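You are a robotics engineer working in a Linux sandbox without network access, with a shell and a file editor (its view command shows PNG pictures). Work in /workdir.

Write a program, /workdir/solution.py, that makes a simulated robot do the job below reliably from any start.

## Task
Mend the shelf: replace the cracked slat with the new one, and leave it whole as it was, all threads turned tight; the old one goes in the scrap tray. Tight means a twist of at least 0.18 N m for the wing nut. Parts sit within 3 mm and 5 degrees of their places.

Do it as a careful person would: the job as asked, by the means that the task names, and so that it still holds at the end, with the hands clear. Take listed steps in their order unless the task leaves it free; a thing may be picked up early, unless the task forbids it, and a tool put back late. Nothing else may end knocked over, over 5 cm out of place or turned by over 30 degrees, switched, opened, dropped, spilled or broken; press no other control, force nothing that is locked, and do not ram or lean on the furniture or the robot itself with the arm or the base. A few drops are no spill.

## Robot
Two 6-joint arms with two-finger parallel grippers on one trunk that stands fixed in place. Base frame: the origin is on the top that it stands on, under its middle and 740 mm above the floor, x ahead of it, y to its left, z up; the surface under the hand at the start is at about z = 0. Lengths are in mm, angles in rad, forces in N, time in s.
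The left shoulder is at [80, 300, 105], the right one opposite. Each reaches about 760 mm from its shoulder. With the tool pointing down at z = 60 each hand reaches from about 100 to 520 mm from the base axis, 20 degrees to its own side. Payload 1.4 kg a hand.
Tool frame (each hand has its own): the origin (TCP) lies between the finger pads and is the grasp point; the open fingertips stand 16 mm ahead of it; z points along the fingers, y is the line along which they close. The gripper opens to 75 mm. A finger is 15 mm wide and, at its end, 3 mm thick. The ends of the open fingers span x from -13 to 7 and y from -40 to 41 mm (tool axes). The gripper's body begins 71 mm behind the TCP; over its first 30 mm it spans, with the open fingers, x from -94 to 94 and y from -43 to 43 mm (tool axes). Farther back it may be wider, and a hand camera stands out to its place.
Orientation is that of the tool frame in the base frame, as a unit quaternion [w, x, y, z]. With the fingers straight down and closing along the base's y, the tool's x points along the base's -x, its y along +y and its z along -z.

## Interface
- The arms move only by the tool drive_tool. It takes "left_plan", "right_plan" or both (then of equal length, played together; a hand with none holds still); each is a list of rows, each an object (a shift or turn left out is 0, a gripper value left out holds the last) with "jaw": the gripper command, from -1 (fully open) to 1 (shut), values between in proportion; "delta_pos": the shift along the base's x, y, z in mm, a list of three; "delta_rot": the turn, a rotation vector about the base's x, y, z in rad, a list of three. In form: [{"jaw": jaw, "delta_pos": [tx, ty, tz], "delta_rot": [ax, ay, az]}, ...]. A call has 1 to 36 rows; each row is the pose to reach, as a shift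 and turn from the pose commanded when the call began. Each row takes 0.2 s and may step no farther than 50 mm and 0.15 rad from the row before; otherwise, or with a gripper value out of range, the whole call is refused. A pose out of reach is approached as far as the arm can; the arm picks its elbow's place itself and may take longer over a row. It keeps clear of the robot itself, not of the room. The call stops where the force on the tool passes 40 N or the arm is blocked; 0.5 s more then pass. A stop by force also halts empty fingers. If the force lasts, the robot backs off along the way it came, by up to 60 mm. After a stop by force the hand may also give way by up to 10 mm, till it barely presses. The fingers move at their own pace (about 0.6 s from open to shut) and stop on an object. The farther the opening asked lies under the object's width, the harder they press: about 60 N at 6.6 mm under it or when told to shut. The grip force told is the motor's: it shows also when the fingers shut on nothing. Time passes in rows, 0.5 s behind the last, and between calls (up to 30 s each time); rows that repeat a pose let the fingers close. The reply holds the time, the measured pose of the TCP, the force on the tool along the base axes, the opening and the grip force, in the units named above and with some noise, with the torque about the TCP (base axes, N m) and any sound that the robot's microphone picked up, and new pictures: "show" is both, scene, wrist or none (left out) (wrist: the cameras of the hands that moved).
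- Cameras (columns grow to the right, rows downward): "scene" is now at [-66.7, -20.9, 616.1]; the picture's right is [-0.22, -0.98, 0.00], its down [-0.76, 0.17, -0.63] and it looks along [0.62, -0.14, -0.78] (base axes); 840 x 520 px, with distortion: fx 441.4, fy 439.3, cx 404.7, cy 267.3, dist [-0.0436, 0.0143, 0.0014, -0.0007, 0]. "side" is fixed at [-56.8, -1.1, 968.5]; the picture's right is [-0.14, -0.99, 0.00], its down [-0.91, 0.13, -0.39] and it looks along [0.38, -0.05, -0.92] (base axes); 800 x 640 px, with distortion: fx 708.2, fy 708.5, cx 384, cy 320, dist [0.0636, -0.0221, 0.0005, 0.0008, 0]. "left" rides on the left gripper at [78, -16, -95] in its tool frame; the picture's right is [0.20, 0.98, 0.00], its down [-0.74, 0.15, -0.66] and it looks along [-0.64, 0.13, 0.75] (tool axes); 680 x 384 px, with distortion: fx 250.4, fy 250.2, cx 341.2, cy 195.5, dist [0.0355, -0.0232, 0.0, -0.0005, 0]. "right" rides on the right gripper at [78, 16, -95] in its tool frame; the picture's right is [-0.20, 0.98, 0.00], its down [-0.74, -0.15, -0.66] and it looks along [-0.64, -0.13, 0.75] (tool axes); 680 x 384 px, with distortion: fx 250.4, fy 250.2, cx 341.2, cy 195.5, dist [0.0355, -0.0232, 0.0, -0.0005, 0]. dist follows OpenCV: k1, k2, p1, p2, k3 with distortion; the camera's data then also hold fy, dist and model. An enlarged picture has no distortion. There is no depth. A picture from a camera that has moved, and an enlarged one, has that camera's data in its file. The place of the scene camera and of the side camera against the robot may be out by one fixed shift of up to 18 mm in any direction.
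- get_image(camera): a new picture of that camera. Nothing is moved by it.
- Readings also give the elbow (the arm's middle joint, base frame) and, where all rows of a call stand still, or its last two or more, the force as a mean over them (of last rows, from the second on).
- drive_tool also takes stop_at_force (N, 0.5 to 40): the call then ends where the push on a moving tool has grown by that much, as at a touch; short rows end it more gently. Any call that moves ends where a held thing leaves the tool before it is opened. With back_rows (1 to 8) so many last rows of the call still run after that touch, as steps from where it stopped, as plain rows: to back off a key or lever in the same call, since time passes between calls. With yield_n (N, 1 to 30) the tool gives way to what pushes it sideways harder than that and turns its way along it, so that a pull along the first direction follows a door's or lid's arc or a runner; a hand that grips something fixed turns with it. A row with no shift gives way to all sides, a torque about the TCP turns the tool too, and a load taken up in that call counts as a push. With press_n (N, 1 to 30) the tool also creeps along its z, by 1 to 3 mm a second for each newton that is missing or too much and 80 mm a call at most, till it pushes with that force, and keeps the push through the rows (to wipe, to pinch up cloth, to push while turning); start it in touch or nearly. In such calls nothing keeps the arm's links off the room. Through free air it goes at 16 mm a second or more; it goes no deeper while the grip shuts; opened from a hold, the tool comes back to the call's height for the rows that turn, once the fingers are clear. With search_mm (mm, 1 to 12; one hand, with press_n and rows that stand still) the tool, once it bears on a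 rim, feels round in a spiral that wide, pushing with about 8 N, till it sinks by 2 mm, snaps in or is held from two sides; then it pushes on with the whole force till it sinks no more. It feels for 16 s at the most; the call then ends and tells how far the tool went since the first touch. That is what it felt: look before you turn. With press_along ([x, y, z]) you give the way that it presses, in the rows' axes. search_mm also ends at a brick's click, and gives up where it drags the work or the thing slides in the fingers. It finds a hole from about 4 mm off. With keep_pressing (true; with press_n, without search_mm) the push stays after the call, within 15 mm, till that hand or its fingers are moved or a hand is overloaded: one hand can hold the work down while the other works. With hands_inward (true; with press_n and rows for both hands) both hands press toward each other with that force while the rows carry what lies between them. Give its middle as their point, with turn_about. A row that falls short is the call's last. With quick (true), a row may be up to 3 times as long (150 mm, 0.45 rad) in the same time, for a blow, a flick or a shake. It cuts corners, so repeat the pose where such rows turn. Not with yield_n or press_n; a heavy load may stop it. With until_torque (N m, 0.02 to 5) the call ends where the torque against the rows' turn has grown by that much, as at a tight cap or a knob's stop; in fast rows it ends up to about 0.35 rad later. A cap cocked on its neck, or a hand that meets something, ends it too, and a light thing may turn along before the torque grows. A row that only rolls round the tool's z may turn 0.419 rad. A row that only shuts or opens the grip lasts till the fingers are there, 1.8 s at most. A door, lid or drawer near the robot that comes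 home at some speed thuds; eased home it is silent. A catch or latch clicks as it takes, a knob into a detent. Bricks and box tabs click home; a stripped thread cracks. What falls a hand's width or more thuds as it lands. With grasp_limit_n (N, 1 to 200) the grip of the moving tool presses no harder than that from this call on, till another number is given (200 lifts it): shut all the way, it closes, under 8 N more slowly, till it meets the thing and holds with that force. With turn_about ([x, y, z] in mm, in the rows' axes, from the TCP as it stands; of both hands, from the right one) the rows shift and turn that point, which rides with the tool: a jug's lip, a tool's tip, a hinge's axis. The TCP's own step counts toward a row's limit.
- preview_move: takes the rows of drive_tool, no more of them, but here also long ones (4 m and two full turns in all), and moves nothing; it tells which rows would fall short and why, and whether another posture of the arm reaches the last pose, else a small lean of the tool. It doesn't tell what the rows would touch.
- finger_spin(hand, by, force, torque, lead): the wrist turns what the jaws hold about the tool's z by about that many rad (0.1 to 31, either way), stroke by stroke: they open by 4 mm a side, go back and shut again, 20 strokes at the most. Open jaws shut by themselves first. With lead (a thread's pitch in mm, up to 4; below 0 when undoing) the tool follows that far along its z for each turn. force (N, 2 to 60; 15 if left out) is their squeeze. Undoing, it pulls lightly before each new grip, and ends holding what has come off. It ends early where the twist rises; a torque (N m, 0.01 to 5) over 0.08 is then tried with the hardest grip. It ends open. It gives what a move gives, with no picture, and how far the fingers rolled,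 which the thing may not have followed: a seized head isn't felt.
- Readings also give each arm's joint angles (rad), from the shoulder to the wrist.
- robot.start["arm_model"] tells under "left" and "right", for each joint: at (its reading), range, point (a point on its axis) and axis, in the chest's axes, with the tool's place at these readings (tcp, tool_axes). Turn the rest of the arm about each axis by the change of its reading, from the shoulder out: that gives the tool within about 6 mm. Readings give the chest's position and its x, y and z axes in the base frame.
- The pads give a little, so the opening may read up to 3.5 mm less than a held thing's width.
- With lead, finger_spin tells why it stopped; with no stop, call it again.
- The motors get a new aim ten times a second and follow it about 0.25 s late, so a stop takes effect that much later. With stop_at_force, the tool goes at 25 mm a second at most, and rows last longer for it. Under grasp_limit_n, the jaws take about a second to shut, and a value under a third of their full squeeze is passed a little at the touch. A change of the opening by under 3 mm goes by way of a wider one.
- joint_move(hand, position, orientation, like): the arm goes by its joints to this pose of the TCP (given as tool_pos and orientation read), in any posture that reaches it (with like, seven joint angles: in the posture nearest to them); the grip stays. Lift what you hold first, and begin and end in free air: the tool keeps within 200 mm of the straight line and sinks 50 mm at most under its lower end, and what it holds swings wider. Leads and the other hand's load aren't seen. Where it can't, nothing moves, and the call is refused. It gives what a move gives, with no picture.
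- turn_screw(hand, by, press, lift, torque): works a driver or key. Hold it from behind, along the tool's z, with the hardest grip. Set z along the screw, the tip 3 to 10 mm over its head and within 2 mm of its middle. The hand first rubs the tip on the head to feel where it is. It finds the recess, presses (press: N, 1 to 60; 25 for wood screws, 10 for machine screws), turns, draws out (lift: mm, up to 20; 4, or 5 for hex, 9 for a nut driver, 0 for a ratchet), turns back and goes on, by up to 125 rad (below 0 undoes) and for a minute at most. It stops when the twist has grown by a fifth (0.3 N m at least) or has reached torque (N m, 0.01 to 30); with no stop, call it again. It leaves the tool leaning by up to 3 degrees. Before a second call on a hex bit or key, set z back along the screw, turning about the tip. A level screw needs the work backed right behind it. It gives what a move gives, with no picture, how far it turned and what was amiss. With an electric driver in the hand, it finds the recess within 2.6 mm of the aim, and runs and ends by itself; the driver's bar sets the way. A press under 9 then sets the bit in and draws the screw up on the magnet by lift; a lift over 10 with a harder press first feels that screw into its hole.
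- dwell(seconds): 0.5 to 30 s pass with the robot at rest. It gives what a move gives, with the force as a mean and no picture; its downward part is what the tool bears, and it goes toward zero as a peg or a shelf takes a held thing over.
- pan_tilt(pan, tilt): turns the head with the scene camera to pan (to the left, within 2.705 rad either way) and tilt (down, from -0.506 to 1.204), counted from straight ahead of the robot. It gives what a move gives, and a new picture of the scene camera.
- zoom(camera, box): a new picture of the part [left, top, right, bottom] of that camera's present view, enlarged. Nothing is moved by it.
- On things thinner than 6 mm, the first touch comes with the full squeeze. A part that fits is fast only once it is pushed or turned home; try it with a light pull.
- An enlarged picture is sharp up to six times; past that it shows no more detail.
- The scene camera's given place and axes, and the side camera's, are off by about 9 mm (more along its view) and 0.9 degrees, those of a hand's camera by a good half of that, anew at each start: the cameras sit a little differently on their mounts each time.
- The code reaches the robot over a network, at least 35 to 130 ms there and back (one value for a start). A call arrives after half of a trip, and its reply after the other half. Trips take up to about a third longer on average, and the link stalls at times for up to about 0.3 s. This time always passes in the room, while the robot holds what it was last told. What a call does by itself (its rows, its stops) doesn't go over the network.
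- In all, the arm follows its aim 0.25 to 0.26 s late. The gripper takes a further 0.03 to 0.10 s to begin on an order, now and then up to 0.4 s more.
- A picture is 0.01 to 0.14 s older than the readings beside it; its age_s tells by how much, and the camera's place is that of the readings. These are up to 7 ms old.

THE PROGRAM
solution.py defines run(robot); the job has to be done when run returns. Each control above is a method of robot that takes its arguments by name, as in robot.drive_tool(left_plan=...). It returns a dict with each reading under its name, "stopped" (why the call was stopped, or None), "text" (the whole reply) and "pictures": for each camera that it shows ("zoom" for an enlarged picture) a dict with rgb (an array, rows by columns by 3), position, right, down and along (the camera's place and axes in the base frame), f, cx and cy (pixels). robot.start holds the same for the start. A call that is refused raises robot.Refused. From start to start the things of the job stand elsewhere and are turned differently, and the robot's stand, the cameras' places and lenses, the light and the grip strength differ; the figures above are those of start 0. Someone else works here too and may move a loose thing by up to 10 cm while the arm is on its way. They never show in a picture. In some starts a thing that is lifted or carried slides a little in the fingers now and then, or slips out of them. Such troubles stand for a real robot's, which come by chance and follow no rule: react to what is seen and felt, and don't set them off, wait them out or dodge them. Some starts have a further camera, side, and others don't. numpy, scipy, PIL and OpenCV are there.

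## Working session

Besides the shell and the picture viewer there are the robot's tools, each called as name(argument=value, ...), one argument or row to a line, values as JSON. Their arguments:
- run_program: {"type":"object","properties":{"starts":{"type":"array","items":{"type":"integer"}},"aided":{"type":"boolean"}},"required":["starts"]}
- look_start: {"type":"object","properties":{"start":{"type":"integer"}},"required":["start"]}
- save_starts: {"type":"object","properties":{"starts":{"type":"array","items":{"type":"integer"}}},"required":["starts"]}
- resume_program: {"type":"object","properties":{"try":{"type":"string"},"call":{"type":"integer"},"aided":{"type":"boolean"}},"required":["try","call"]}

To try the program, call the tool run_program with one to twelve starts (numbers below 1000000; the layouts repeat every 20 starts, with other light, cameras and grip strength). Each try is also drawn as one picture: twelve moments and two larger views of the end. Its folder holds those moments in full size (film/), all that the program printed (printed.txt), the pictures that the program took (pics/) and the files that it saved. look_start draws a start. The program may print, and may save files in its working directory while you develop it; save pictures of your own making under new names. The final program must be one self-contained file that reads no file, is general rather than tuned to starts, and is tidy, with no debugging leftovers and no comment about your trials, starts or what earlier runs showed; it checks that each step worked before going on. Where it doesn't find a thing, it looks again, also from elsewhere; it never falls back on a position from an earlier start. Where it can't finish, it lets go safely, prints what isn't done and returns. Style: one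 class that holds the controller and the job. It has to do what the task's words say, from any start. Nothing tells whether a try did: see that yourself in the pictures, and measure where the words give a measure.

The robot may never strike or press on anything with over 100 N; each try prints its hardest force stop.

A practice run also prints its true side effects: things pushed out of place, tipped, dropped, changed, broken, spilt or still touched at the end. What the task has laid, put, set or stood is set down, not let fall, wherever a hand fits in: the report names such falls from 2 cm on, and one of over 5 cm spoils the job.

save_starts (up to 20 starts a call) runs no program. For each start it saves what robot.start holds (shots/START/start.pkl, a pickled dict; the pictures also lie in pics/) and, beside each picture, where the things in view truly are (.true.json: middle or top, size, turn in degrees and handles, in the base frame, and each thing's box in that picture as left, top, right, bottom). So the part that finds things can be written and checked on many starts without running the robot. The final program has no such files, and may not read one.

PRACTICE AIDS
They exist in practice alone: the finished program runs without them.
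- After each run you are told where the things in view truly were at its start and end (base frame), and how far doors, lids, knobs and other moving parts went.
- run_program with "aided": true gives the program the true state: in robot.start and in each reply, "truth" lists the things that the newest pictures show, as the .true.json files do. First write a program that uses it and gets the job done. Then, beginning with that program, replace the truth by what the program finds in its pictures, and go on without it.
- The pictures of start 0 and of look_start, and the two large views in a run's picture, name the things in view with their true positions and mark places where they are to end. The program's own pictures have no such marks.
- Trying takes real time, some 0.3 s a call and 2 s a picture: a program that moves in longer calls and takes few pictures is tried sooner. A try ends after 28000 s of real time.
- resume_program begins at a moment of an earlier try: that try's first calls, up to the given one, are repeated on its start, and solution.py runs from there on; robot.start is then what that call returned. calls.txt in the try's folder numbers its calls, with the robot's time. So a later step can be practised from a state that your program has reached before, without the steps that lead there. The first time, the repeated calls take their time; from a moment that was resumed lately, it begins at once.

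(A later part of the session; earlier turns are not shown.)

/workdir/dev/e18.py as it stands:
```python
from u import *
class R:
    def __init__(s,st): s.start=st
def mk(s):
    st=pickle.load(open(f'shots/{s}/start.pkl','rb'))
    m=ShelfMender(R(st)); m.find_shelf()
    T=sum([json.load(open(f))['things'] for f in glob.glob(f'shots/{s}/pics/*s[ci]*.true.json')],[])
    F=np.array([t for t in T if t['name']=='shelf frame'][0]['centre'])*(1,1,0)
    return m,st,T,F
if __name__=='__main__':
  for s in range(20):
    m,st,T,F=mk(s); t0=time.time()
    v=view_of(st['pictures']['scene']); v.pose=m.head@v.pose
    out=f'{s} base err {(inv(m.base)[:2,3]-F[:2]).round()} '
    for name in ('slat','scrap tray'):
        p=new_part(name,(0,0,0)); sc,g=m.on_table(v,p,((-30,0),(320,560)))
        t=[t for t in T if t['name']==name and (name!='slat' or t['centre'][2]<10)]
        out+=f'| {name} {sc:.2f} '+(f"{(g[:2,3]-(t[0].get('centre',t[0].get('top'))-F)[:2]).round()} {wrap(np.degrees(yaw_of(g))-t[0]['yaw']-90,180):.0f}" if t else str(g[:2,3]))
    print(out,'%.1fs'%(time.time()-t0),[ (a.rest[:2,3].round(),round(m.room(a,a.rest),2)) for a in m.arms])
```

```bash
cd /workdir && cat src/e_nut.py src/f_job.py
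```

```text
    # ------------------------------------------------------------ turning the wing nuts

    def plan_turning(self, nut):
        """The arm, lean and range of the hand's yaw for work on a nut on its stud."""
        yaws, plans = np.radians(np.arange(-115, 116, 5)), []
        for arm, lean in product(self.arms, LEANS):
            points = [apply(nut.home, (0, 0, z)) for z in (6, 28)]
            usable = [yaw for yaw in yaws if all(self.room(arm, hand_at(point, yaw, lean)) > LEAST_ROOM for point in points)]
            if len(usable) > 12:
                span = usable[-1] - usable[0]
                cost = lean + 3 * max(0, 1.9 - span) - 0.1 * span
                plans.append(SimpleNamespace(cost=cost, arm=arm, lean=lean, middle=usable[0] + span / 2, span=span))
        if not plans:
            raise Setback("a wing nut is out of reach")
        return min(plans, key=lambda plan: plan.cost)

    def see_nut(self, arm, nut):
        """Tells whether a nut sits squarely on its stud; notes how high, and how its wings stand."""
        seat = np.r_[nut.home[:2, 3], np.clip(nut.pose[2, 3], COLLAR_Z, THREAD_Z)]
        view, others = self.look(arm, seat + (0, 0, 8), 2.2), self.bystanders([nut])
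        near = product((0, -2.5, 2.5), np.radians([0, 20, -20, 40, -40, 60, -60, 80, -80]), (0.4, 1.2))
        for rise, turn, play in chain(near, product([0], np.radians([0, 30, -30, 60, -60, 90]), [2.5])):
            guess = pose(seat + (0, 0, rise), rot_z(yaw_of(nut.pose) + turn))
            fit = fit_shape(view, NUT, guess, others, spread((play, play, max(0.8, play - 0.5)), (0.3, 0.3, 8)), play > 2)
            if fit.share > nut.sure:
                nut.pose = fit.pose
                return True
        return False

    def on_stud(self, nut, plan):
        """Looks from above whether a nut is on its stud; if it is not, finds where it is."""
        for yaw in plan.middle + plan.span * np.array([0, 0.3]):
            if norm(nut.pose[:2, 3] - nut.home[:2, 3]) > 15:
                break
            self.engage(plan.arm)
            self.travel(plan.arm, hand_at(apply(nut.home, (0, 0, 40)), yaw, plan.lean), gap=WING_GAP)
            if self.see_nut(plan.arm, nut):
                return True
            self.search(nut)
        return False

    @staticmethod
    def screwing(nut, tool, angle, pitch=PITCH):
        """Tool poses that turn about the nut's axis and follow its thread."""
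        axis, angles = pose(nut.pose[:3, 3]), np.linspace(0, angle, int(abs(angle) / 0.13) + 2)[1:]
        return [axis @ pose((0, 0, pitch * a / (2 * np.pi)), rot_z(a)) @ inv(axis) @ tool for a in angles]

    def grip_on_stud(self, nut, plan, way):
        """Grips a nut, by its hub or its wings, for the longest stroke that way.  Returns that stroke."""
        arm, first, wings = plan.arm, plan.middle - way * plan.span / 2, None
        for _ in range(4):
            if wings is None or abs(wrap(yaw_of(nut.pose) - wings)) > 0.1:
                wings = yaw_of(nut.pose)
                lost, hold = min(((max((way * (wings + hold.yaw - first) + 0.1) % (2 * np.pi) - 0.1, 0), hold)
                                  for hold in HUB_HOLDS + WING_HOLDS), key=lambda option: option[0])
            elif norm(apply(self.tool(arm), (0, 0, PAD)) - nut.pose[:3, 3] - hold.point) < 3:
                break
            start = hand_at(nut.pose[:3, 3] + hold.point, first + way * lost, plan.lean)
            self.settle(arm, self.screwing(nut, self.aimed(arm), self.turn_between(arm, self.aimed(arm), start), 0) + [start])
            arm.aim = self.reading(arm)
            if not self.see_nut(arm, nut):
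                raise Setback("the wing nut does not show on its stud")
        self.grasp(arm, nut, hold.width)
        return way * (plan.span - lost)

    def twist(self, arm, angle, **options):
        return self.send(arm, self.path(arm, self.screwing(arm.held, self.tool(arm), angle)), **options)

    def release_nut(self, arm):
        arm.held = None
        self.send(arm, [arm.aim] * 3, gap=WING_GAP)

    def work_nut(self, nut, plan, way, turn):
        """Grips a nut and turns it, stroke after stroke.  Tells whether a turn ended the work, or the nut left its stud."""
        for _ in range(ATTEMPTS):
            if not self.on_stud(nut, plan):
                return False
            try:
                for _ in range(45):
                    if turn(self.grip_on_stud(nut, plan, way)):
                        return True
                    self.release_nut(plan.arm)
                break
            except Setback as setback:
                print(f"Looking again: {setback}.")
                self.release_nut(plan.arm)
        raise Setback("a wing nut does not turn as it should")

    def unscrew(self, nut, plan):
        """Turns a nut until it comes off, as a rule in the hand."""
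        strokes = []

        def turn(stroke):
            self.twist(plan.arm, stroke)
            strokes.append(stroke)
            height = max(nut.pose[2, 3], COLLAR_Z + PITCH * sum(strokes) / (2 * np.pi))
            return height > THREAD_Z - 0.3 and self.lifts(plan.arm, 9)

        self.work_nut(nut, plan, 1, turn)

    def start_nut(self, nut, plan):
        """Sets a nut on its stud and turns it under a light push until the thread holds it."""
        arm, grip = plan.arm, self.plan_return(nut, nut.pose)
        self.pick(nut, grip)
        self.hoist(arm)
        goal = pose((*nut.home[:2, 3], THREAD_Z), rot_z(plan.middle + plan.span / 2 - grip.hold.yaw))
        for size in (4, 5, 6, 7):
            self.check_grip(arm)
            self.carry(arm, goal)
            self.check_grip(arm)
            self.reach(arm, raised(goal, 4.5) @ inv(arm.grip), 1.2)
            self.ease(arm, [raised(goal, -5) @ inv(arm.grip)])
            self.jiggle(arm, nudged(raised(goal, -5), 0.8 * self.drift(arm, goal)), size)
            self.ease(arm, self.screwing(nut, raised(self.tool(arm), -5), -plan.span))
            if not self.lifts(arm, 9):
                return self.release_nut(arm)
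        raise Setback("the wing nut does not take the thread")

    def tighten(self, nut, plan):
        """Runs a nut down, then turns it by small steps until the twist is well over what is asked."""
        arm, running, stops = plan.arm, [0.1], []

        def turn(stroke):
            if stops and stops[-1] < COLLAR_Z + 2.5:
                return self.draw_tight(arm, stroke, np.median(running) + 2 * TIGHT)
            if "torque" in (self.twist(arm, stroke, until_torque=0.25) or ""):
                stops.append(nut.pose[2, 3])
            else:
                running.append(self.torque(arm))
            return len(stops) > 4

        if not self.work_nut(nut, plan, -1, turn):
            raise Setback("the wing nut came off its stud")
        self.release_nut(arm)
        if not self.on_stud(nut, plan) or nut.pose[2, 3] > COLLAR_Z + 1.8 or len(stops) > 4:
            raise Setback("the wing nut binds before it is down")

    def draw_tight(self, arm, stroke, torque):
        """Tells whether the held nut withstood that torque within the stroke."""
        for _ in range(int(abs(stroke) / 0.05)):
            self.send(arm, self.path(arm, self.screwing(arm.held, self.aimed(arm), -0.05)) * 3)
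            if self.torque(arm) > torque:
                self.send(arm, self.path(arm, [self.tool(arm)]))
                return True
        return False

    # ------------------------------------------------------------ the job

    def find_shelf(self):
        """Finds the shelf in an overview, and from then on reckons in its frame."""
        marks = self.landmarks()
        for view in chain([view_of(self.robot.start["pictures"]["scene"])], self.overviews()):
            score, guess = find_flat(view, marks, (135, 185, 36), ((380, 0), (300, 500)), np.radians(np.arange(-30, 31, 5)), [])
            moved = [body(mark.shape, guess @ mark.pose) for mark in marks]
            fit = best_fit(view, moved, [], guess[:3, 3], spread(12, 2), True)
            if score > 0.5 and fit.share > 0.35:
                break
        else:
            raise Setback("the shelf is not to be found")
        shelf = nudged(guess, fit.step)
        self.head, self.base = inv(shelf), inv(pose(shelf[:3, 3] * (1, 1, 0), rot_z(yaw_of(shelf))))
        self.fixtures = [sized_body(LEAFLET, pose((BACK_X + 105, 0, 0))), sized_body(POST, self.base)]
        for arm in self.arms:
            self.fixtures.append(sized_body(MOUNT, self.base @ pose(arm.foot * (1, 1, 0))))
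            arm.aim = arm.last_look = self.reading(arm)
            foot, side = apply(self.base, arm.foot), np.sign(arm.foot[1])
            bearing = side * np.arcsin(np.clip((390 - side * foot[1]) / 280, 0, 0.9))
            arm.rest = hand_at(foot * (1, 1, 0) + rot_z(bearing) @ (280, 0, 125), bearing, 0.15)

    def find_cracked_slat(self):
        """Finds the slat with a crack in the views of one hand or, failing that, of both."""
        shares = np.zeros(len(self.slats))
        for arm in sorted(self.arms, key=lambda a: norm(apply(self.base, a.foot))):
            self.engage(arm)
            for view in arm.views:
                shares += [crack_share(view, slat, self.scenery([slat]) + view.hand) for slat in self.slats]
            second, first = np.sort(shares)[-2:]
            if first > 0.01 + 2 * second:
                self.old_slat = self.slats[shares.argmax()]
                self.old_slat.shape, self.old_slat.name = OLD_SLAT, "cracked slat"
                return
        raise Setback("no slat shows a crack")

    def find_loose(self, name, home):
        part = new_part(name, home)
        self.search(part)
        self.parts.append(part)
        return part

    def survey(self):
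        """Finds all things, plans the work on the nuts, and books room on the table for the long parts."""
        self.find_shelf()
        self.withdraw()
        self.find_cracked_slat()
        self.tray = self.find_loose("scrap tray", (0, 0, 0))
        self.new_slat = self.find_loose("slat", self.old_slat.home[:3, 3])
        self.slats = [self.new_slat if slat is self.old_slat else slat for slat in self.slats]
        for nut in self.nuts:
            nut.plan = self.plan_turning(nut)
        self.scrap = berth(self.tray, pose((0, 0, TRAY_Z)), rim=self.tray.size[2] + 6, slack=45)
        self.bookings = [sized_body(SLAT, self.goal_of(self.plan_stage(self.old_slat, self.scrap)[1]), part=self.old_slat)]
        for batten in self.battens[::-1]:
            self.bookings += [sized_body(BATTEN, spot, part=batten) for spot in islice(self.parking(batten), 1)]

    def take_apart(self):
        """Takes off the nuts, collars and battens, as far as they are on, and parks them on the table."""
        for part in self.nuts + self.collars + self.battens:
            if not part.trapped:
                if part.shape is NUT:
                    self.unscrew(part, part.plan)
                self.set_aside(part)

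    def scrap_old_slat(self):
        if not self.lies_in(self.old_slat, self.scrap):
            self.bring(self.old_slat, self.scrap)

    def fish_out(self):
        """Takes out one slat after another until what has fallen between them can be picked up."""
        for part in self.nuts + self.collars:
            places = [part.pose]
            while part.trapped:
                try:
                    self.search(part, places if any(slat.seated for slat in self.slats) else None)
                    self.set_aside(part)
                    part.trapped = False
                except Setback:
                    seated = [slat for slat in self.slats if slat.seated]
                    if not seated:
                        raise
                    slat = min(seated, key=lambda s: norm(s.pose[:3, 3] - part.pose[:3, 3]))
                    self.set_aside(slat)
                    places = [part.pose, slat.home]

    def seat(self, part, rim):
        if not part.seated:
            self.bring(part, berth(self.frame, part.home, rim, slack=9, snug=True))
            part.pose, part.seated = part.home, True

    def put_in_slats(self):
        for slat in self.slats:
            self.seat(slat, RAIL_Z)

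    def put_back_battens_and_collars(self):
        for part in self.battens[::-1] + self.collars[::-1]:
            self.seat(part, STUD_Z)

    def fasten(self, nut):
        """Screws a nut on tight; whenever that goes wrong, it is taken off and laid aside for a new start."""
        for _ in range(ATTEMPTS):
            self.set_aside(nut)
            try:
                self.start_nut(nut, nut.plan)
                return self.tighten(nut, nut.plan)
            except Setback as setback:
                print(f"Starting again: {setback}.")
                self.empty_hand()
                self.search(nut)
                self.unscrew(nut, nut.plan)
        raise Setback("a wing nut does not go on")

    def fasten_nuts(self):
        for nut in self.nuts[::-1]:
            self.fasten(nut)

    def mend(self):
        """Does the steps in turn.  If a part falls between the slats, the shelf is opened again to get it out."""
        steps = [("finding the things", self.survey),
                 ("taking off the wing nuts, collars and battens", self.take_apart),
                 ("laying the cracked slat in the scrap tray", self.scrap_old_slat),
                 ("picking up what fell into the frame", self.fish_out),
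                 ("putting in the new slat", self.put_in_slats),
                 ("putting back the battens and collars", self.put_back_battens_and_collars),
                 ("tightening the wing nuts", self.fasten_nuts),
                 ("taking the hands clear", self.withdraw)]
        done, reopenings = 0, 3
        while done < len(steps):
            try:
                steps[done][1]()
                done += 1
            except (Setback, self.robot.Refused) as reason:
                for part in self.nuts + self.collars:
                    part.trapped = (np.abs(part.pose[:2, 3]) < (80, 140)).all()
                if not (reopenings and any(part.trapped for part in self.parts)):
                    print(f"Stopped: {reason}.  Not done: {'; '.join(name for name, _ in steps[done:])}.")
                    return self.stand_down()
                print(f"Opening the shelf: {reason}.")
                done, reopenings = 1, reopenings - 1
        return print("The shelf is mended.")

    def stand_down(self):
        try:
            self.empty_hand()
            self.withdraw()
        except (Setback, self.robot.Refused) as reason:
            print(f"The hands are not clear: {reason}.")


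def run(robot):
    ShelfMender(robot).mend()
```

```bash
cd /workdir && cat src/a_geom.py
```

```text
"""Replaces the cracked slat of a slatted shelf.

Lengths are in mm.  Poses are 4 x 4 matrices in the shelf's own frame: the origin is on the table
under its middle, x runs along the slats away from the robot, y along the battens to the left.
"""
from itertools import chain, combinations, islice, product
from types import SimpleNamespace

import cv2
import numpy as np
from numpy.linalg import inv, norm
from scipy.optimize import linprog
from scipy.spatial import ConvexHull
from scipy.spatial.transform import Rotation


# ---------------------------------------------------------------- poses

def rot(vector):
    return Rotation.from_rotvec(vector).as_matrix()


def rotvec(matrix):
    return Rotation.from_matrix(matrix).as_rotvec()


def rot_z(angle):
    return rot([0, 0, angle])


def pose(position=(0, 0, 0), axes=np.eye(3)):
    matrix = np.eye(4)
    matrix[:3, :3], matrix[:3, 3] = axes, position
    return matrix


def apply(matrix, points):
    return np.asarray(points, float) @ matrix[:3, :3].T + matrix[:3, 3]


def nudged(matrix, step):
    """The pose shifted by step[:3] and turned about its own origin by step[3:]."""
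    return pose(matrix[:3, 3] + step[:3], rot(step[3:]) @ matrix[:3, :3])


def step_between(start, end):
    return np.r_[end[:3, 3] - start[:3, 3], rotvec(end[:3, :3] @ start[:3, :3].T)]


def raised(matrix, height):
    return pose((0, 0, height)) @ matrix


def yaw_of(matrix):
    return np.arctan2(matrix[1, 0] - matrix[0, 1], matrix[0, 0] + matrix[1, 1])


def tilt_of(matrix):
    return np.arccos(np.clip(matrix[2, 2], -1, 1))


def levelled(matrix, height=0.0):
    return pose((*matrix[:2, 3], height), rot_z(yaw_of(matrix)))


def pivoted(matrix, point, turn):
    """The pose turned about a point by a rotation vector."""
    return pose(point, rot(turn)) @ pose(-point) @ matrix


def wrap(angle, period=2 * np.pi):
    return (angle + period / 2) % period - period / 2


def unit(vectors):
    return vectors / (norm(vectors, axis=-1, keepdims=True) + 1e-12)


def spread(shift, degrees, axes=np.eye(3)):
    """Covariance of a pose from its standard deviations along and about the given axes."""
    sigma = np.r_[np.broadcast_to(shift, 3), np.radians(np.broadcast_to(degrees, 3))]
    turn = np.kron(np.eye(2), axes)
    return turn @ np.diag(sigma ** 2) @ turn.T


# ---------------------------------------------------------------- shapes

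def solid(corners, colour):
    """A convex solid: its face planes, and a point on every millimetre of its edges."""
    corners = np.array(corners, float)
    hull = ConvexHull(corners)
    planes = []
    for plane in hull.equations:
        if all(plane[:3] @ known[:3] < 1 - 1e-9 for known in planes):
            planes.append(plane)
    planes = np.array(planes)
    on_face = np.abs(corners @ planes[:, :3].T + planes[:, 3]) < 1e-4
    points, tangents, faces, numbers = [], [], [], []
    for a, b in combinations(hull.vertices, 2):
        shared = np.flatnonzero(on_face[a] & on_face[b])
        if len(shared) >= 2:
            edge = corners[b] - corners[a]
            count = max(1, int(norm(edge)))
            points.append(corners[a] + np.outer((np.arange(count) + 0.5) / count, edge))
            tangents.append(np.tile(unit(edge), (count, 1)))
            faces.append(np.tile(shared[:2], (count, 1)))
            numbers.append(np.arange(count) - count // 2)
    faces = np.vstack(faces)
    return SimpleNamespace(
        planes=planes, points=np.vstack(points), tangents=np.vstack(tangents), faces=faces,
        numbers=np.concatenate(numbers), colour=np.array(colour, float), shiny=colour is STEEL,
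        sharp=(planes[faces[:, 0], :3] * planes[faces[:, 1], :3]).sum(1) < 0.6,
        low=corners.min(0), high=corners.max(0))


def block(xs, ys, zs, colour):
    return solid(list(product(xs, ys, zs)), colour)


def drum(x, y, radius, zs, colour, sides=24):
    angles = np.arange(sides) * 2 * np.pi / sides
    return solid([(x + radius * np.cos(a), y + radius * np.sin(a), z) for a in angles for z in zs], colour)


def body(shape, where, **facts):
    return SimpleNamespace(shape=shape, pose=where, **facts)


def sized_body(shape, where, **facts):
    """A body with points on its edges, and its size: half its length, half its width and its height."""
    return body(shape, where, size=np.max([piece.high for piece in shape], axis=0),
                points=np.vstack([piece.points[::3] for piece in shape]), **facts)


def underside(thing, where):
    return apply(where, thing.points)[:, 2].min()


def distance_to(things, points):
    """The least level distance from the points to the ground that the things cover."""
    beyond = [np.abs(apply(inv(levelled(thing.pose)), points)[:, :2]) - thing.size[:2] for thing in things]
    return norm(np.maximum(beyond, 0), axis=2).min()


GREY, BLACK, STEEL, RED = (135, 138, 133), (42, 42, 42), (150, 148, 142), (175, 50, 42)
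PINE, OLD_PINE, BEECH, WALNUT, OAK = (200, 155, 88), (128, 115, 90), (180, 120, 70), (112, 62, 44), (160, 118, 64)
SIDES = (-1, 1)

STUD_X, DOWEL_Y, SLAT_YS = 94.0, 138.0, (-99.0, -33.0, 33.0, 99.0)
TRAY_Z, POCKET_Z, RAIL_Z, DOWEL_Z, BATTEN_Z, COLLAR_Z, STUD_Z = 4.0, 20.0, 32.0, 42.0, 46.0, 54.0, 63.0
THREAD_Z, PITCH = 61.4, 1.25
BACK_X, RIGHT_Y, ZENITH = 140.0, -530.0, np.array([0, 0, 1e5])


def frame_shape():
    shape = []
    walls = np.r_[-160, np.add.outer(SLAT_YS, (-22.6, 22.6)).ravel(), 160].reshape(-1, 2)
    for s in SIDES:
        shape += [block((s * 80, s * 110), (-160, 160), (0, POCKET_Z), WALNUT),
                  block((s * 104, s * 110), (-160, 160), (POCKET_Z, RAIL_Z), WALNUT),
                  block((-80, 80), (s * 140, s * 160), (0, RAIL_Z), WALNUT),
                  block((s * 111, s * 129), (-70, 70), (0, 12), OAK),
                  block((-50, 50), (s * 161, s * 179), (0, 12), OAK),
                  drum(s * STUD_X, 0, 4, (RAIL_Z, STUD_Z), STEEL, 16)]
        shape += [block((s * 80, s * 104), ys, (POCKET_Z, RAIL_Z), WALNUT) for ys in walls]
        shape += [drum(s * STUD_X, t * DOWEL_Y, 3, (RAIL_Z, DOWEL_Z), PINE, 12) for t in SIDES]
    return shape


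def nut_shape():
    outline = [(7.2, 1.5), (13, 3.2), (20.5, 12.3), (20.5, 18.2), (17, 21.2), (12.3, 20.3), (7.2, 11.3)]
    wings = [solid([(x, s * y, z) for x in (-1.6, 1.6) for y, z in outline], STEEL) for s in SIDES]
    return [drum(0, 0, 8.4, (0, 11.2), STEEL), drum(0, 0, 4.35, (11, 11.25), STEEL, 16)] + wings


def finger_shape(side):
    """A finger of the shut gripper; each section gives z, then the span in x and the span in y."""
    sections = [(16, (-5.5, 4.2), (0.8, 2.4)), (13.2, (-6.5, 7), (0, 2.85)), (-12.5, (-26, 6.9), (0.45, 7.4)),
                (-48, (-58.8, 7.6), (3, 21.8)), (-60, (-67, 6.5), (3.2, 24))]
    rings = [[(x, side * y, z) for x in xs for y in ys] for z, xs, ys in sections]
    return [solid(a + b, BLACK) for a, b in zip(rings, rings[1:])]


TABLE = [block((-900, 900), (-900, 900), (-10, 0), GREY)]
FRAME = frame_shape()
SLAT = [block((-103.5, 103.5), (-22, 22), (0, 12), PINE)]
OLD_SLAT = [block((-103.5, 103.5), (-22, 22), (0, 12), OLD_PINE)]
BATTEN = [block((-14, 14), (-152, 152), (0, 14), BEECH)] + [
    drum(0, y, radius, (13, 14.05), np.multiply(BEECH, 0.35), 16) for y, radius in ((-DOWEL_Y, 3.8), (0, 4.8), (DOWEL_Y, 3.8))]
COLLAR = [drum(0, 0, 12, (0, 8), BLACK, 32)]
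NUT = nut_shape()
TRAY = [block((-132, 132), (-57, 57), (0, TRAY_Z), RED)] + [wall for s in SIDES for wall in (
    block((-125, 125), (s * 57, s * 60), (0, 35), RED), block((s * 132, s * 135), (-50, 50), (0, 35), RED))]
FINGERS = {side: finger_shape(side) for side in SIDES}
PALM = [block((-90, 4), (-45, 45), (-90, -60), BLACK)]
HOUSING = [block((-94, 94), (-45, 45), (-110, -71), BLACK)]
LEAFLET = [solid([(x, s * 230, z) for x, z in ((-105, 0), (105, 0), (105, 280)) for s in SIDES], GREY)]
POST = [drum(0, 0, 56, (0, 600), BLACK, 8)]
MOUNT = [block((-38, 38), (-103, 103), (0, 4), BLACK), drum(0, 0, 42, (0, 150), BLACK, 8)]
LINK = [drum(0, 0, 36, (-30, 30), BLACK, 8)]


def cast(eye, rays, bodies):
    """What each ray meets first: its distance, its shaded colour and the body's number."""
    depth, owner = np.full(len(rays), np.inf), np.full(len(rays), -1)
    colour = np.tile(np.array(GREY, float), (len(rays), 1))
    for number, thing in enumerate(bodies):
        origin, local = apply(inv(thing.pose), eye), rays @ thing.pose[:3, :3] + 1e-12
        for part in thing.shape:
            low, high = (part.low - origin) / local, (part.high - origin) / local
            enter = np.minimum(low, high).max(1)
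            near = np.flatnonzero((enter <= np.maximum(low, high).min(1)) & (enter < depth))
            slope = local[near] @ part.planes[:, :3].T + 1e-15
            reach = -(part.planes[:, :3] @ origin + part.planes[:, 3]) / slope
            entries = np.where(slope < 0, reach, -np.inf)
            enter, face = entries.max(1), entries.argmax(1)
            met = (enter > 0) & (enter < np.where(slope > 0, reach, np.inf).min(1)) & (enter < depth[near])
            upward = part.planes[face[met], :3] @ thing.pose[2, :3]
            depth[near[met]], owner[near[met]] = enter[met], number
            colour[near[met]] = np.outer(0.58 + 0.42 * np.maximum(upward, 0), part.colour)
    return depth, colour, owner


# ---------------------------------------------------------------- pictures

def view_of(picture):
    """A picture with its lens, and the camera's pose as the robot tells it."""
    left, _, right = np.linalg.svd(np.column_stack([picture[axis] for axis in ("right", "down", "along")]))
    rgb = np.asarray(picture["rgb"], np.float32)
    return SimpleNamespace(
        rgb=cv2.GaussianBlur(rgb, (0, 0), 0.8), pose=pose(picture["position"], left @ right),
        focal=np.array([picture["f"], picture.get("fy", picture["f"])]), dist=picture.get("dist"),
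        centre=np.array([picture["cx"], picture["cy"]]), size=np.array(rgb.shape[1::-1]))


def project(view, points):
    local = (np.asarray(points, float) - view.pose[:3, 3]) @ view.pose[:3, :3]
    depth = np.maximum(local[..., 2], 1.0)
    x, y = local[..., 0] / depth, local[..., 1] / depth
    if view.dist is not None:
        k1, k2, p1, p2, k3 = view.dist
        r2 = np.minimum(x * x + y * y, 3.0)
        gain = 1 + r2 * (k1 + r2 * (k2 + r2 * k3)) + np.clip(2 * p1 * y + 2 * p2 * x, -0.1, 0.1)
        x, y = x * gain + p2 * r2, y * gain + p1 * r2
    return np.stack([x, y], -1) * view.focal + view.centre


def rays_through(view, pixels):
    flat = (np.asarray(pixels, float).reshape(-1, 2) - view.centre) / view.focal
    if view.dist is not None and len(flat):
        flat = cv2.undistortPoints(flat[:, None], np.eye(3), np.asarray(view.dist, float))[:, 0]
    return unit(np.c_[flat, np.ones(len(flat))]) @ view.pose[:3, :3].T


def in_picture(view, pixels, margin=3):
    return ((pixels > margin) & (pixels < view.size - 1 - margin)).all(-1)


def sample(image, pixels):
    pixels = np.clip(pixels, -1e4, 1e4).astype(np.float32)
    return cv2.remap(image, pixels[..., 0], pixels[..., 1], cv2.INTER_LINEAR, borderMode=cv2.BORDER_REPLICATE)


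def tint(rgb):
    """Warmth, redness and (weighted less) brightness, on a log scale so that the light cancels out."""
    r, g, b = np.moveaxis(np.log(np.asarray(rgb, np.float32) + 8), -1, 0)
    return np.stack([r - b, 1.5 * (r - g) - 0.5 * (r - b), 0.15 * (r + g + b)], -1)


def hue(rgb):
    return tint(rgb)[..., :2] * (1, 1.7)


def visible_edges(view, subjects, others, spacing=6.0):
    """Points on the subjects' edges that show in the view, with their tangents and expected contrast.

    Steel mirrors what is round it, so its contrast is not known: it is given as zero.
    """
    eye, rows = view.pose[:3, 3], []
    for thing in subjects:
        origin = apply(inv(thing.pose), eye)
        for part in thing.shape:
            facing = (part.planes[:, :3] @ origin + part.planes[:, 3] > 0)[part.faces].sum(1)
            shown = (facing == 1) | ((facing == 2) & part.sharp)
            rows.append((apply(thing.pose, part.points[shown]), part.tangents[shown] @ thing.pose[:3, :3].T,
                         part.numbers[shown], np.full(shown.sum(), part.shiny)))
    points, tangents, numbers, shiny = (np.concatenate(column) for column in zip(*rows))
    pixels = project(view, points)
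    along = project(view, points + tangents) - pixels
    stride = 2 ** np.clip(np.round(np.log2(spacing / (norm(along, axis=1) + 1e-6))), 0, 6).astype(int)
    keep = in_picture(view, pixels) & (numbers % stride == 0) & ((points - eye) @ view.pose[:3, 2] > 20)
    points, tangents, pixels, shiny = points[keep], tangents[keep], pixels[keep], shiny[keep]
    across = unit(along[keep])[:, ::-1] * (-1, 1)
    rays = np.vstack([unit(points - eye), rays_through(view, pixels + 1.5 * across), rays_through(view, pixels - 1.5 * across)])
    depth, colour, _ = cast(eye, rays, subjects + others)
    _, ahead, behind = np.split(tint(colour), 3)
    contrast = (ahead - behind) * ~shiny[:, None]
    keep = (depth[:len(points)] > norm(points - eye, axis=1) - np.where(shiny, 0.03, 0.7)) & (shiny | (norm(contrast, axis=1) > 0.12))
    return points[keep], tangents[keep], contrast[keep]


def clearness(contrast):
    """How surely edges of that contrast show in a picture."""
    return np.where(contrast.any(1), np.minimum(norm(contrast, axis=1), 0.7), 0.4)


def change_along(change, contrast):
    """The part of each change of tint that goes the expected way."""
    return np.where(contrast.any(-1), (change * unit(contrast)).sum(-1), norm(change, axis=-1))


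def match_edges(view, pixels, across, contrast, reach):
    """How far across each expected edge the picture has one of that kind, and whether it has any."""
    offsets = np.arange(-2 * reach - 6, 2 * reach + 7) / 2
    strip = sample(view.rgb, pixels[:, None] + offsets[:, None] * across[:, None])
    tints = tint(strip)
    change, offsets = tints[:, 2:] - tints[:, :-2], offsets[1:-1]
    likeness = np.maximum(change_along(unit(change), contrast[:, None]), 0)
    strength = norm(change, axis=2) * likeness ** 2
    slope = norm(strip[:, 2:] - strip[:, :-2], axis=2)
    peak = (slope >= np.roll(slope, 1, 1)) & (slope > np.roll(slope, -1, 1)) & (np.abs(offsets) <= reach)
    score = peak * np.sqrt(strength) * np.exp(-0.7 * (offsets / reach) ** 2)
    row, best = np.arange(len(pixels)), np.clip(score.argmax(1), 1, len(offsets) - 2)
    before, at, after = slope[row, best - 1], slope[row, best], slope[row, best + 1]
    fraction = np.clip(0.5 * (before - after) / (before - 2 * at + after - 1e-6), -0.5, 0.5)
    return offsets[best] + 0.5 * fraction, peak[row, best] & (strength[row, best] > 0.025) & (at > 3)


def fit_edges(view, subjects, others, pivot, prior, start=np.zeros(6), reaches=(8, 5, 3, 2), spacing=6.0):
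    """The rigid step about the pivot that lays the subjects' edges on those of the picture.

    With it come the share of all edges that agree, and the share of those that run across the length.
    """
    move = nudged(pose(pivot), start) @ pose(-pivot)
    points, tangents, contrast = visible_edges(view, [body(s.shape, move @ s.pose) for s in subjects], others, spacing)
    if len(points) < 8:
        return SimpleNamespace(step=np.zeros(6), information=np.zeros((6, 6)), share=0.0, ends=0.0, count=0)
    arms, tangents = apply(inv(move), points) - pivot, tangents @ move[:3, :3]
    step, stiffness = start.copy(), inv(prior)
    for reach in reaches:
        points = pivot + step[:3] + arms @ rot(step[3:]).T
        pixels = project(view, points)
        across = unit(project(view, points + 0.1 * tangents @ rot(step[3:]).T) - pixels)[:, ::-1] * (-1, 1)
        offset, found = match_edges(view, pixels, across, contrast, reach)
        targets = pixels + offset[:, None] * across
        by_shift = np.stack([((project(view, points + 0.01 * e) - pixels) * across).sum(1) / 0.01 for e in np.eye(3)], 1)
        slopes = np.c_[by_shift, np.cross(points - pivot - step[:3], by_shift)]
        for scale in reach * np.array([0.6, 0.4, 0.3, 0.25, 0.25]):
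            miss = ((targets - project(view, pivot + step[:3] + arms @ rot(step[3:]).T)) * across).sum(1)
            weight = found / (1 + (miss / scale) ** 2) ** 1.5 / (2 * scale) ** 2
            information = (slopes * weight[:, None]).T @ slopes
            step = step + np.linalg.solve(information + stiffness, slopes.T @ (weight * miss) - stiffness @ step)
    agree = found & (np.abs(miss) < 0.5 * reaches[-1])
    weight, lengthwise = clearness(contrast) ** 2, np.linalg.svd(tangents, full_matrices=False)[2][0]
    crosswise = weight * (np.abs(tangents @ lengthwise) < 0.6)
    return SimpleNamespace(step=step, information=information, count=int(agree.sum()),
                           share=agree @ weight / weight.sum(), ends=agree @ crosswise / (crosswise.sum() + 0.5))


def search_edges(view, subjects, others, pivot, prior, tries=900):
    """Likely steps of the subjects within a wide prior, best first, found by an annealed random search."""
    points, tangents, contrast = visible_edges(view, subjects, others)
    if len(points) < 8:
        return [np.zeros(6)]
    chance, root = np.random.default_rng(0), np.linalg.cholesky(prior)
    chosen = np.argsort(-clearness(contrast) * chance.uniform(0.2, 1, len(points)))[:350]
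    arms, tangents, contrast = points[chosen] - pivot, tangents[chosen], contrast[chosen]
    tints, best = tint(view.rgb), np.zeros((1, 6))
    for width, span in ((1.1, 9), (0.45, 7), (0.25, 5), (0.14, 3.5), (0.08, 2.5), (0.04, 2)):
        count = tries * (3 if len(best) == 1 else 1)
        draws = best[chance.integers(len(best), size=count)] + width * chance.normal(size=(count, 6))
        draws[:len(best)] = best
        steps = draws @ root.T
        turns = rot(steps[:, 3:]).transpose(0, 2, 1)
        moved = pivot + steps[:, None, :3] + arms @ turns
        pixels = project(view, moved)
        across = span * unit(project(view, moved + 0.1 * tangents @ turns) - pixels)[..., ::-1] * (-1, 1)
        blurred = cv2.GaussianBlur(tints, (0, 0), span / 2)
        change = change_along(sample(blurred, pixels + across) - sample(blurred, pixels - across), contrast)
        match = np.where(in_picture(view, pixels), np.tanh(change / 0.25), 0.3).mean(1)
        ranked = draws[np.argsort(0.002 * (draws ** 2).sum(1) - match)[:150]]
        crowded = np.tril(norm(ranked[:, None] - ranked, axis=2) < 3 * width, -1).sum(1)
        best = ranked[crowded < 3][:24]
    return list(best[:12:4] @ root.T)


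def best_fit(view, subjects, others, pivot, prior, wide):
    """Fits the subjects' edges, after a search of the whole prior if it is wide."""
    starts = search_edges(view, subjects, others, pivot, prior) if wide else [np.zeros(6)]
    scale = max(1.0, round(0.8 * view.focal[0] / norm(pivot - view.pose[:3, 3])) / 2)
    fits = [fit_edges(view, subjects, others, pivot, prior, start, scale * np.array([10, 6, 4, 3])) for start in starts]
    rough = max(fits, key=lambda fit: fit.count * fit.share)
    return fit_edges(view, subjects, others, pivot, prior, rough.step, scale * np.array([4, 3, 2.5]))


def fit_shape(view, shape, guess, others, prior, wide=False):
    """Fits one shape near a guessed pose."""
    fit = best_fit(view, [body(shape, guess)], others, guess[:3, 3], prior, wide)
    fit.pose = nudged(guess, fit.step)
    return fit


def ends_agree(view, part, where, others):
    """Whether the colour changes as it should across each end of a long part that is in the view."""
    half, axis, eye = part.size.max(), part.size.argmax(), view.pose[:3, 3]
    local = np.tile((7, 7, part.size[2]), (4, 1))
    local[:, axis] = np.outer(SIDES, (half - 14, half + 16)).ravel()
    points = apply(where, local)
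    pixels = project(view, points).reshape(2, 2, 2)
    colours = sample(view.rgb, pixels), cast(eye, unit(points - eye), [body(part.shape, where)] + others)[1].reshape(2, 2, 3)
    seen, expected = (np.diff(hue(pairs), axis=1)[in_picture(view, pixels).all(1), 0] for pairs in colours)
    contrast = norm(expected, axis=1)
    return ((contrast < 0.28) | (change_along(seen, expected) > 0.3 * contrast)).all()


def fit_ends(view, part, fit, others, prior):
    """Slides the fit of a long part along its length if its ends are not where it has them, and show well elsewhere."""
    if ends_agree(view, part, fit.pose, others):
        return fit
    axis = np.r_[fit.pose[:3, part.size.argmax()], 0, 0, 0]
    slid = [fit_shape(view, part.shape, nudged(fit.pose, axis * shift), others, prior + 16 * np.outer(axis, axis))
            for shift in range(-104, 105, 8)]
    slid = [option for option in slid if ends_agree(view, part, option.pose, others)]
    return max([fit] + slid, key=lambda option: option.ends + option.share + 0.2 * (option is fit))


def grid(centre, half, cell, height):
    axes = [np.arange(c - h, c + h + cell / 2, cell) for c, h in zip(centre, half)]
    return np.stack(np.meshgrid(*axes, [height], indexing="ij"), -1)[:, :, 0]


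def top_view(view, points, surface, others):
    """The picture's colours at a grid of points, and whether each is seen with nothing but the surface behind it."""
    pixels, eye = project(view, points), view.pose[:3, 3]
    owner = cast(eye, unit(points.reshape(-1, 3) - eye), [surface] + others)[2].reshape(points.shape[:2])
    return sample(view.rgb, pixels), in_picture(view, pixels) & (owner == 0) & ((points - eye) @ view.pose[:3, 2] > 20)


def find_flat(view, bodies, size, region, yaws, others, cell=4.0):
    """Where in a region (centre, half size) of the table a flat thing's colours match best: a score and a pose."""
    points = grid(*region, cell, size[2])
    rgb, seen = top_view(view, points, body(TABLE, pose()), others)
    best = 0.0, pose()
    if not seen.any():
        return best
    hues = hue(rgb)
    hues = (hues - np.percentile(hues[seen], 30, axis=0)) * seen[..., None]
    radius = cell * np.ceil(norm(size[:2]) / cell)
    offsets = grid((0, 0), (radius, radius), cell, size[2])

    def summed(image, weights):
        return cv2.filter2D(np.float32(image), -1, np.float32(weights), borderType=cv2.BORDER_CONSTANT)

    for yaw in yaws:
        local = offsets @ rot_z(yaw)
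        inside = (np.abs(local[..., :2]) <= size[:2]).all(-1)
        colours = cast(ZENITH, unit(local.reshape(-1, 3) - ZENITH), bodies)[1].reshape(local.shape)
        pattern = hue(colours) * inside[..., None]
        power = (pattern ** 2).sum(-1)
        match = summed(hues[..., 0], pattern[..., 0]) + summed(hues[..., 1], pattern[..., 1])
        score = 2 * match / (summed((hues ** 2).sum(-1), inside) + 0.7 * summed(seen, power) + 0.3 * power.sum())
        score += 0.015 * (norm(points[..., :2] - region[0], axis=2) < 12)
        if score.max() > best[0]:
            best = score.max(), pose(points.reshape(-1, 3)[score.argmax()] * (1, 1, 0), rot_z(yaw))
    return best


def strange_spots(view, bodies, height):
    """Points at a height over the bodies round which the picture has the most edges that they do not explain."""
    tints = tint(view.rgb)
    edges = np.clip(norm(np.concatenate(np.gradient(tints, axis=(0, 1)), axis=2), axis=2) / 0.05 - 0.6, 0, 1)
    for pixel in project(view, visible_edges(view, bodies, [], 3)[0]):
        cv2.circle(edges, tuple(pixel.round().astype(int).tolist()), 4, 0, -1)
    energy = cv2.GaussianBlur(edges, (0, 0), 9)
    rows, columns = np.nonzero((energy == cv2.dilate(energy, np.ones((31, 31)))) & (energy > 0.02))
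    rays = rays_through(view, np.c_[columns, rows])
    points = view.pose[:3, 3] + rays * np.minimum(cast(view.pose[:3, 3], rays, bodies)[0], 1e4)[:, None]
    near = (points[:, 2] < STUD_Z + 1) & (norm(points - view.pose[:3, 3], axis=1) < 380)
    best = np.flatnonzero(near)[np.argsort(-energy[rows, columns][near])]
    return points[best] + rays[best] * height / rays[best, 2:]


def novelty(view, thing, others):
    """The share of a thing's edges in the view that would not be there without it."""
    own, known = (project(view, visible_edges(view, *bodies, 2)[0]) for bodies in (([thing], others), (others, [])))
    return np.mean(norm(own[:, None] - known, axis=2).min(1, initial=np.inf) > 2.5)


def crack_share(view, slat, others):
    """The share of a slat's top that thin dark lines cover."""
    rgb, seen = top_view(view, apply(slat.pose, grid((0, 0), (74, 19), 0.5, 12)), slat, others)
    light, seen = np.log(rgb.sum(-1) + 24), cv2.erode(np.uint8(seen), np.ones((21, 21))) > 0
    dark = cv2.morphologyEx(light, cv2.MORPH_BLACKHAT, np.ones((1, 11)), borderType=cv2.BORDER_REPLICATE) > 0.15
    return (dark & seen)[:, 6:-6].sum() / seen.size
```

```bash
cd /workdir && cat dev/dbg.py dev/e32.py dev/build.sh; ls runs | tail -30
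```

```text
import pickle, time
np.set_printoptions(suppress=True, precision=1, linewidth=200)
DEG = np.array([1, 1, 1, 57.3, 57.3, 57.3])
SHAPES = ('FRAME', 'SLAT', 'OLD_SLAT', 'BATTEN', 'COLLAR', 'NUT', 'TRAY', 'TABLE')
FITS = []
_best_fit = best_fit


def best_fit(*a):
    FITS.append(_best_fit(*a))
    return FITS[-1]


def fits():
    s = ' '.join('%.2f/%d' % (f.share, f.count) for f in (FITS if len(FITS) < 4 else sorted(FITS, key=lambda f: -f.share)[:3]))
    FITS.clear()
    return s


def show(T):
    return '[%.1f %.1f %.1f y%.1f t%.1f]' % (*T[:3, 3], np.degrees(yaw_of(T)), np.degrees(tilt_of(T)))


class Tap:
    def __init__(self, robot, outer):
        self.__dict__.update(r=robot, o=outer, calls=0, start=robot.start, Refused=robot.Refused)

    def __getattr__(self, k):
        def f(**kw):
            self.calls += 1
            r = getattr(self.r, k)(**kw)
            if 'truth' in r: self.o.readings['truth'] = r['truth']
            if r.get('pictures'): self.o.raw = list(r['pictures'].values())[0]
            odd = [l for l in r['text'].split('\n') if 'sound' in l or 'heard' in l or 'short' in l or (k == 'drive_tool' and not l.startswith(('time', 'left_', 'right_', 'chest', 'head', 'left joints', 'right joints', 'stopped', 'truth')))]
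            if r.get('stopped') or odd: self.o.say('!!', k, r.get('stopped'), odd)
            return r
        return f


def traced(name, after=None, top=False):
    def f(self, *a, **k):
        if top and self.depth == 0:
            self.op += 1
            if self.op < self.skip: return
            self.checkpoint(self.op)
        self.depth += 1
        if after is None: self.say('>', name, *[x.name for x in a if hasattr(x, 'name')])
        try:
            r = getattr(ShelfMender, name)(self, *a, **k)
            if after: self.say('<', name, getattr(r, 'name', r), after(self, *a, **k))
        except Setback as e:
            if not hasattr(e, 'told'): self.say('!! SETBACK in', name, e); e.told = 1
            raise
        finally:
            self.depth -= 1
        return r
    return f


def heldinfo(s, arm, *a, **k):
    return '%s gap %.1f F %s Tz %.2f' % (s.about(arm.held) if arm.held else '', s.opening(arm), np.array(s.readings[arm.name + '_ft_force']), s.torque(arm))


class Debug(ShelfMender):
    n = depth = op = skip = 0
    save = True

    def __init__(self, robot):
        super().__init__(Tap(robot, self))
        f = [t for t in robot.start.get('truth', []) if t['name'] == 'shelf frame']
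        self.F0 = np.array(f[0]['centre']) * (1, 1, 0) if f else np.zeros(3)

    def say(self, *a):
        with open('log.txt', 'a') as f: print('%d %ds' % (self.robot.calls, self.readings['time']) + ' ' * self.depth, *a, file=f)

    def truth(self, name, near):
        T = self.readings.get('truth') or []
        c = [(np.r_[(np.array(t['centre']) - self.F0)[:2], t['foot_top_z'][0]], t['yaw'] + 90, t['tilt']) for t in T if name in t['name'] and 'centre' in t and 'tilt' in t]
        return '%s y%d t%d' % min(c, key=lambda a: norm(a[0] - near)) if c else ''

    def about(self, part):
        return show(part.pose) + ' true ' + self.truth(part.name, part.pose[:3, 3])

    def hand_picture(self, *a):
        v = super().hand_picture(*a)
        self.n += 1
        v.n = self.n
        self.view = v
        return v

    def dump(self, v, tag):
        if not self.save: return
        ps = self.parts + ([tag] if hasattr(tag, 'name') and all(tag is not p for p in self.parts) else [])
        if hasattr(tag, 'name'): tag = [p is tag for p in ps].index(True)
        parts = [([k for k in SHAPES if globals()[k] is p.shape][0], p.pose, p.seated) for p in ps]
        d = dict(v.__dict__, rgb=cv2.imencode('.png', self.raw['rgb'])[1], parts=parts, hands=[(self.tool(a), self.opening(a)) for a in self.arms], truth=self.readings.get('truth'), F0=self.F0,
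                 readings=[self.reading(a) for a in self.arms], tag=tag, base=self.base, hand=None)
        pickle.dump(d, open(f'v{v.n:03d}.pkl', 'wb'))

    def look(self, arm, point=None, enlarged=1.0):
        before = self.tool(arm); fits()
        v = super().look(arm, point, enlarged)
        self.say(f'  look v{v.n} {arm.name[0]} x{enlarged} {v.placed}', fits(), step_between(before, self.tool(arm)) * DEG)
        self.dump(v, 'look')
        return v

    def locate(self, arm, part, *a, **k):
        r = super().locate(arm, part, *a, **k)
        self.say(f'  fit v{self.n} {part.name} {r}', fits(), self.about(part))
        self.dump(self.view, part)
        return r

    def choose_pose(self, v, part, guesses, prior):
        r = super().choose_pose(v, part, guesses, prior)
        self.say(f'  choose v{v.n} {part.name} {r}', fits(), 'guess', show(guesses[0]), self.about(part))
        self.dump(v, part)
        return r

    def on_table(self, *a):
        r = super().on_table(*a)
        self.say('  on_table %.2f' % r[0], show(r[1]))
        return r

    def see_nut(self, arm, nut):
        r = super().see_nut(arm, nut)
        self.say(f'  nut v{self.n} {r}', fits(), self.about(nut))
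        self.dump(self.view, nut)
        return r

    def calibrate_camera(self, arm):
        fits()
        r = super().calibrate_camera(arm)
        self.say(f'  cal v{self.n} {r}', fits(), arm.mount[:3, 3])
        self.view.pose = self.tool(arm) @ arm.mount
        self.dump(self.view, 'cal')
        return r

    reach = traced('reach', lambda s, arm, t, *a, **k: step_between(t, s.tool(arm)) * DEG)
    ease = traced('ease', lambda s, arm, t: str(step_between(t[-1], s.tool(arm)) * DEG) + heldinfo(s, arm))
    twist = traced('twist', lambda s, arm, angle, **k: '%d ' % np.degrees(angle) + heldinfo(s, arm))
    for _n in ('grasp', 'jiggle', 'hoist', 'lifts', 'draw_tight', 'carry'):
        locals()[_n] = traced(_n, heldinfo)
    for _n in ('pick', 'place', 'prepare', 'start_nut', 'tighten', 'search', 'empty_hand', 'plan_righting', 'fish_out'):
        locals()[_n] = traced(_n)
    for _n in ('survey', 'unscrew', 'set_aside', 'scrap_old_slat', 'seat', 'fasten'):
        locals()[_n] = traced(_n, top=True)

    def checkpoint(self, k):
        """state at step k, for resume_program at call self.robot.calls"""
        shapes = {id(globals()[n]): n for n in SHAPES}
        for a in self.arms: a.views = []

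        class P(pickle.Pickler):
            def persistent_id(s, o): return shapes.get(id(o))
        with open(f'cp{k:02d}_call{self.robot.calls}.pkl', 'wb') as f:
            P(f).dump(dict({a: b for a, b in self.__dict__.items() if a not in ('robot', 'view', 'raw')}, _calls=self.robot.calls))
        self.say('== checkpoint', k)

    @classmethod
    def restore(cls, robot, blob):
        import io

        class U(pickle.Unpickler):
            def persistent_load(s, n): return globals()[n]
        self = cls.__new__(cls)
        self.__dict__.update(U(io.BytesIO(blob)).load())
        self.robot = Tap(robot, self)
        self.robot.calls = self._calls
        self.skip, self.op = self.op, 0
        self.readings.update({k: v for k, v in robot.start.items() if k != 'pictures'})
        return self


def run(robot):
    Debug(robot).mend()
"""offline: spot functions on saved views"""
from e18 import *
def state(run,n,s):
    m,st,T,F=mk(s); v=loadv(f'runs/{run}/v{n:03d}*'); m.base=v.base
    names=dict(SLAT='slat',OLD_SLAT='slat',BATTEN='batten',COLLAR='collar',NUT='wing nut',TRAY='scrap tray')
    m.parts+=[new_part(names[b.name],(0,-33,20) if b.name=='SLAT' else (0,0,0)) for b in v.bodies[11:]]
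    for p,b in zip(m.parts,v.bodies[1:]): p.pose,p.seated,p.shape=b.pose,b.seated,b.shape
    for a,(Tt,g),r in zip(m.arms,v.hands,v.readings): a.T,a.g,a.r=Tt,g,r
    m.tool=lambda a:a.T; m.opening=lambda a:a.g; m.reading=lambda a:a.r
    return m,v
if __name__=='__main__':
  for run,s,full,z,k,pl in (('011_start0',0,199,205,6,(-241.5,-28.5,16)),('011_start9',9,86,92,9,(94.4,0,70))):
    m,v=state(run,full,s); vz=loadv(f'runs/{run}/v{z:03d}*'); m.hand_picture=lambda *a:vz; p=m.parts[k]; t=time.time()
    print(m.spot_small(m.arms[0],v,p,pose(pl)),p.name,p.pose[:3,3],np.degrees(tilt_of(p.pose)),time.time()-t)
  for run,s,n,k in (('011_start1',1,146,1),('011_start1',1,145,1),('011_start6',6,158,10),('011_start11',11,146,4),('011_start0',0,138,11),('011_start14',14,174,11)):
    m,v=state(run,n,s); p=m.parts[k]; t=time.time(); print(p.pose[:3,3],end=' ')
    print(m.spot_long(v,p,p.pose),p.name,p.pose[:3,3],np.degrees(tilt_of(p.pose)),time.time()-t)
#!/bin/bash
# build.sh [debug-file]: concatenates src into core.py (final) and solution.py (with debug tail if given)
cd /workdir; cat src/[a-z]_*.py > core.py; cat core.py "$@" > solution.py; python3 -m py_compile solution.py
012_start28
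012_start29
012_start31
012_start32
012_start36
012_start39
013_start40
013_start42
013_start44
013_start45
013_start46
013_start47
013_start50
013_start53
013_start54
013_start55
013_start57
013_start58
014_start41
014_start43
014_start48
014_start49
014_start51
014_start52
014_start54
014_start56
014_start58
014_start59
014_start62
014_start65
```

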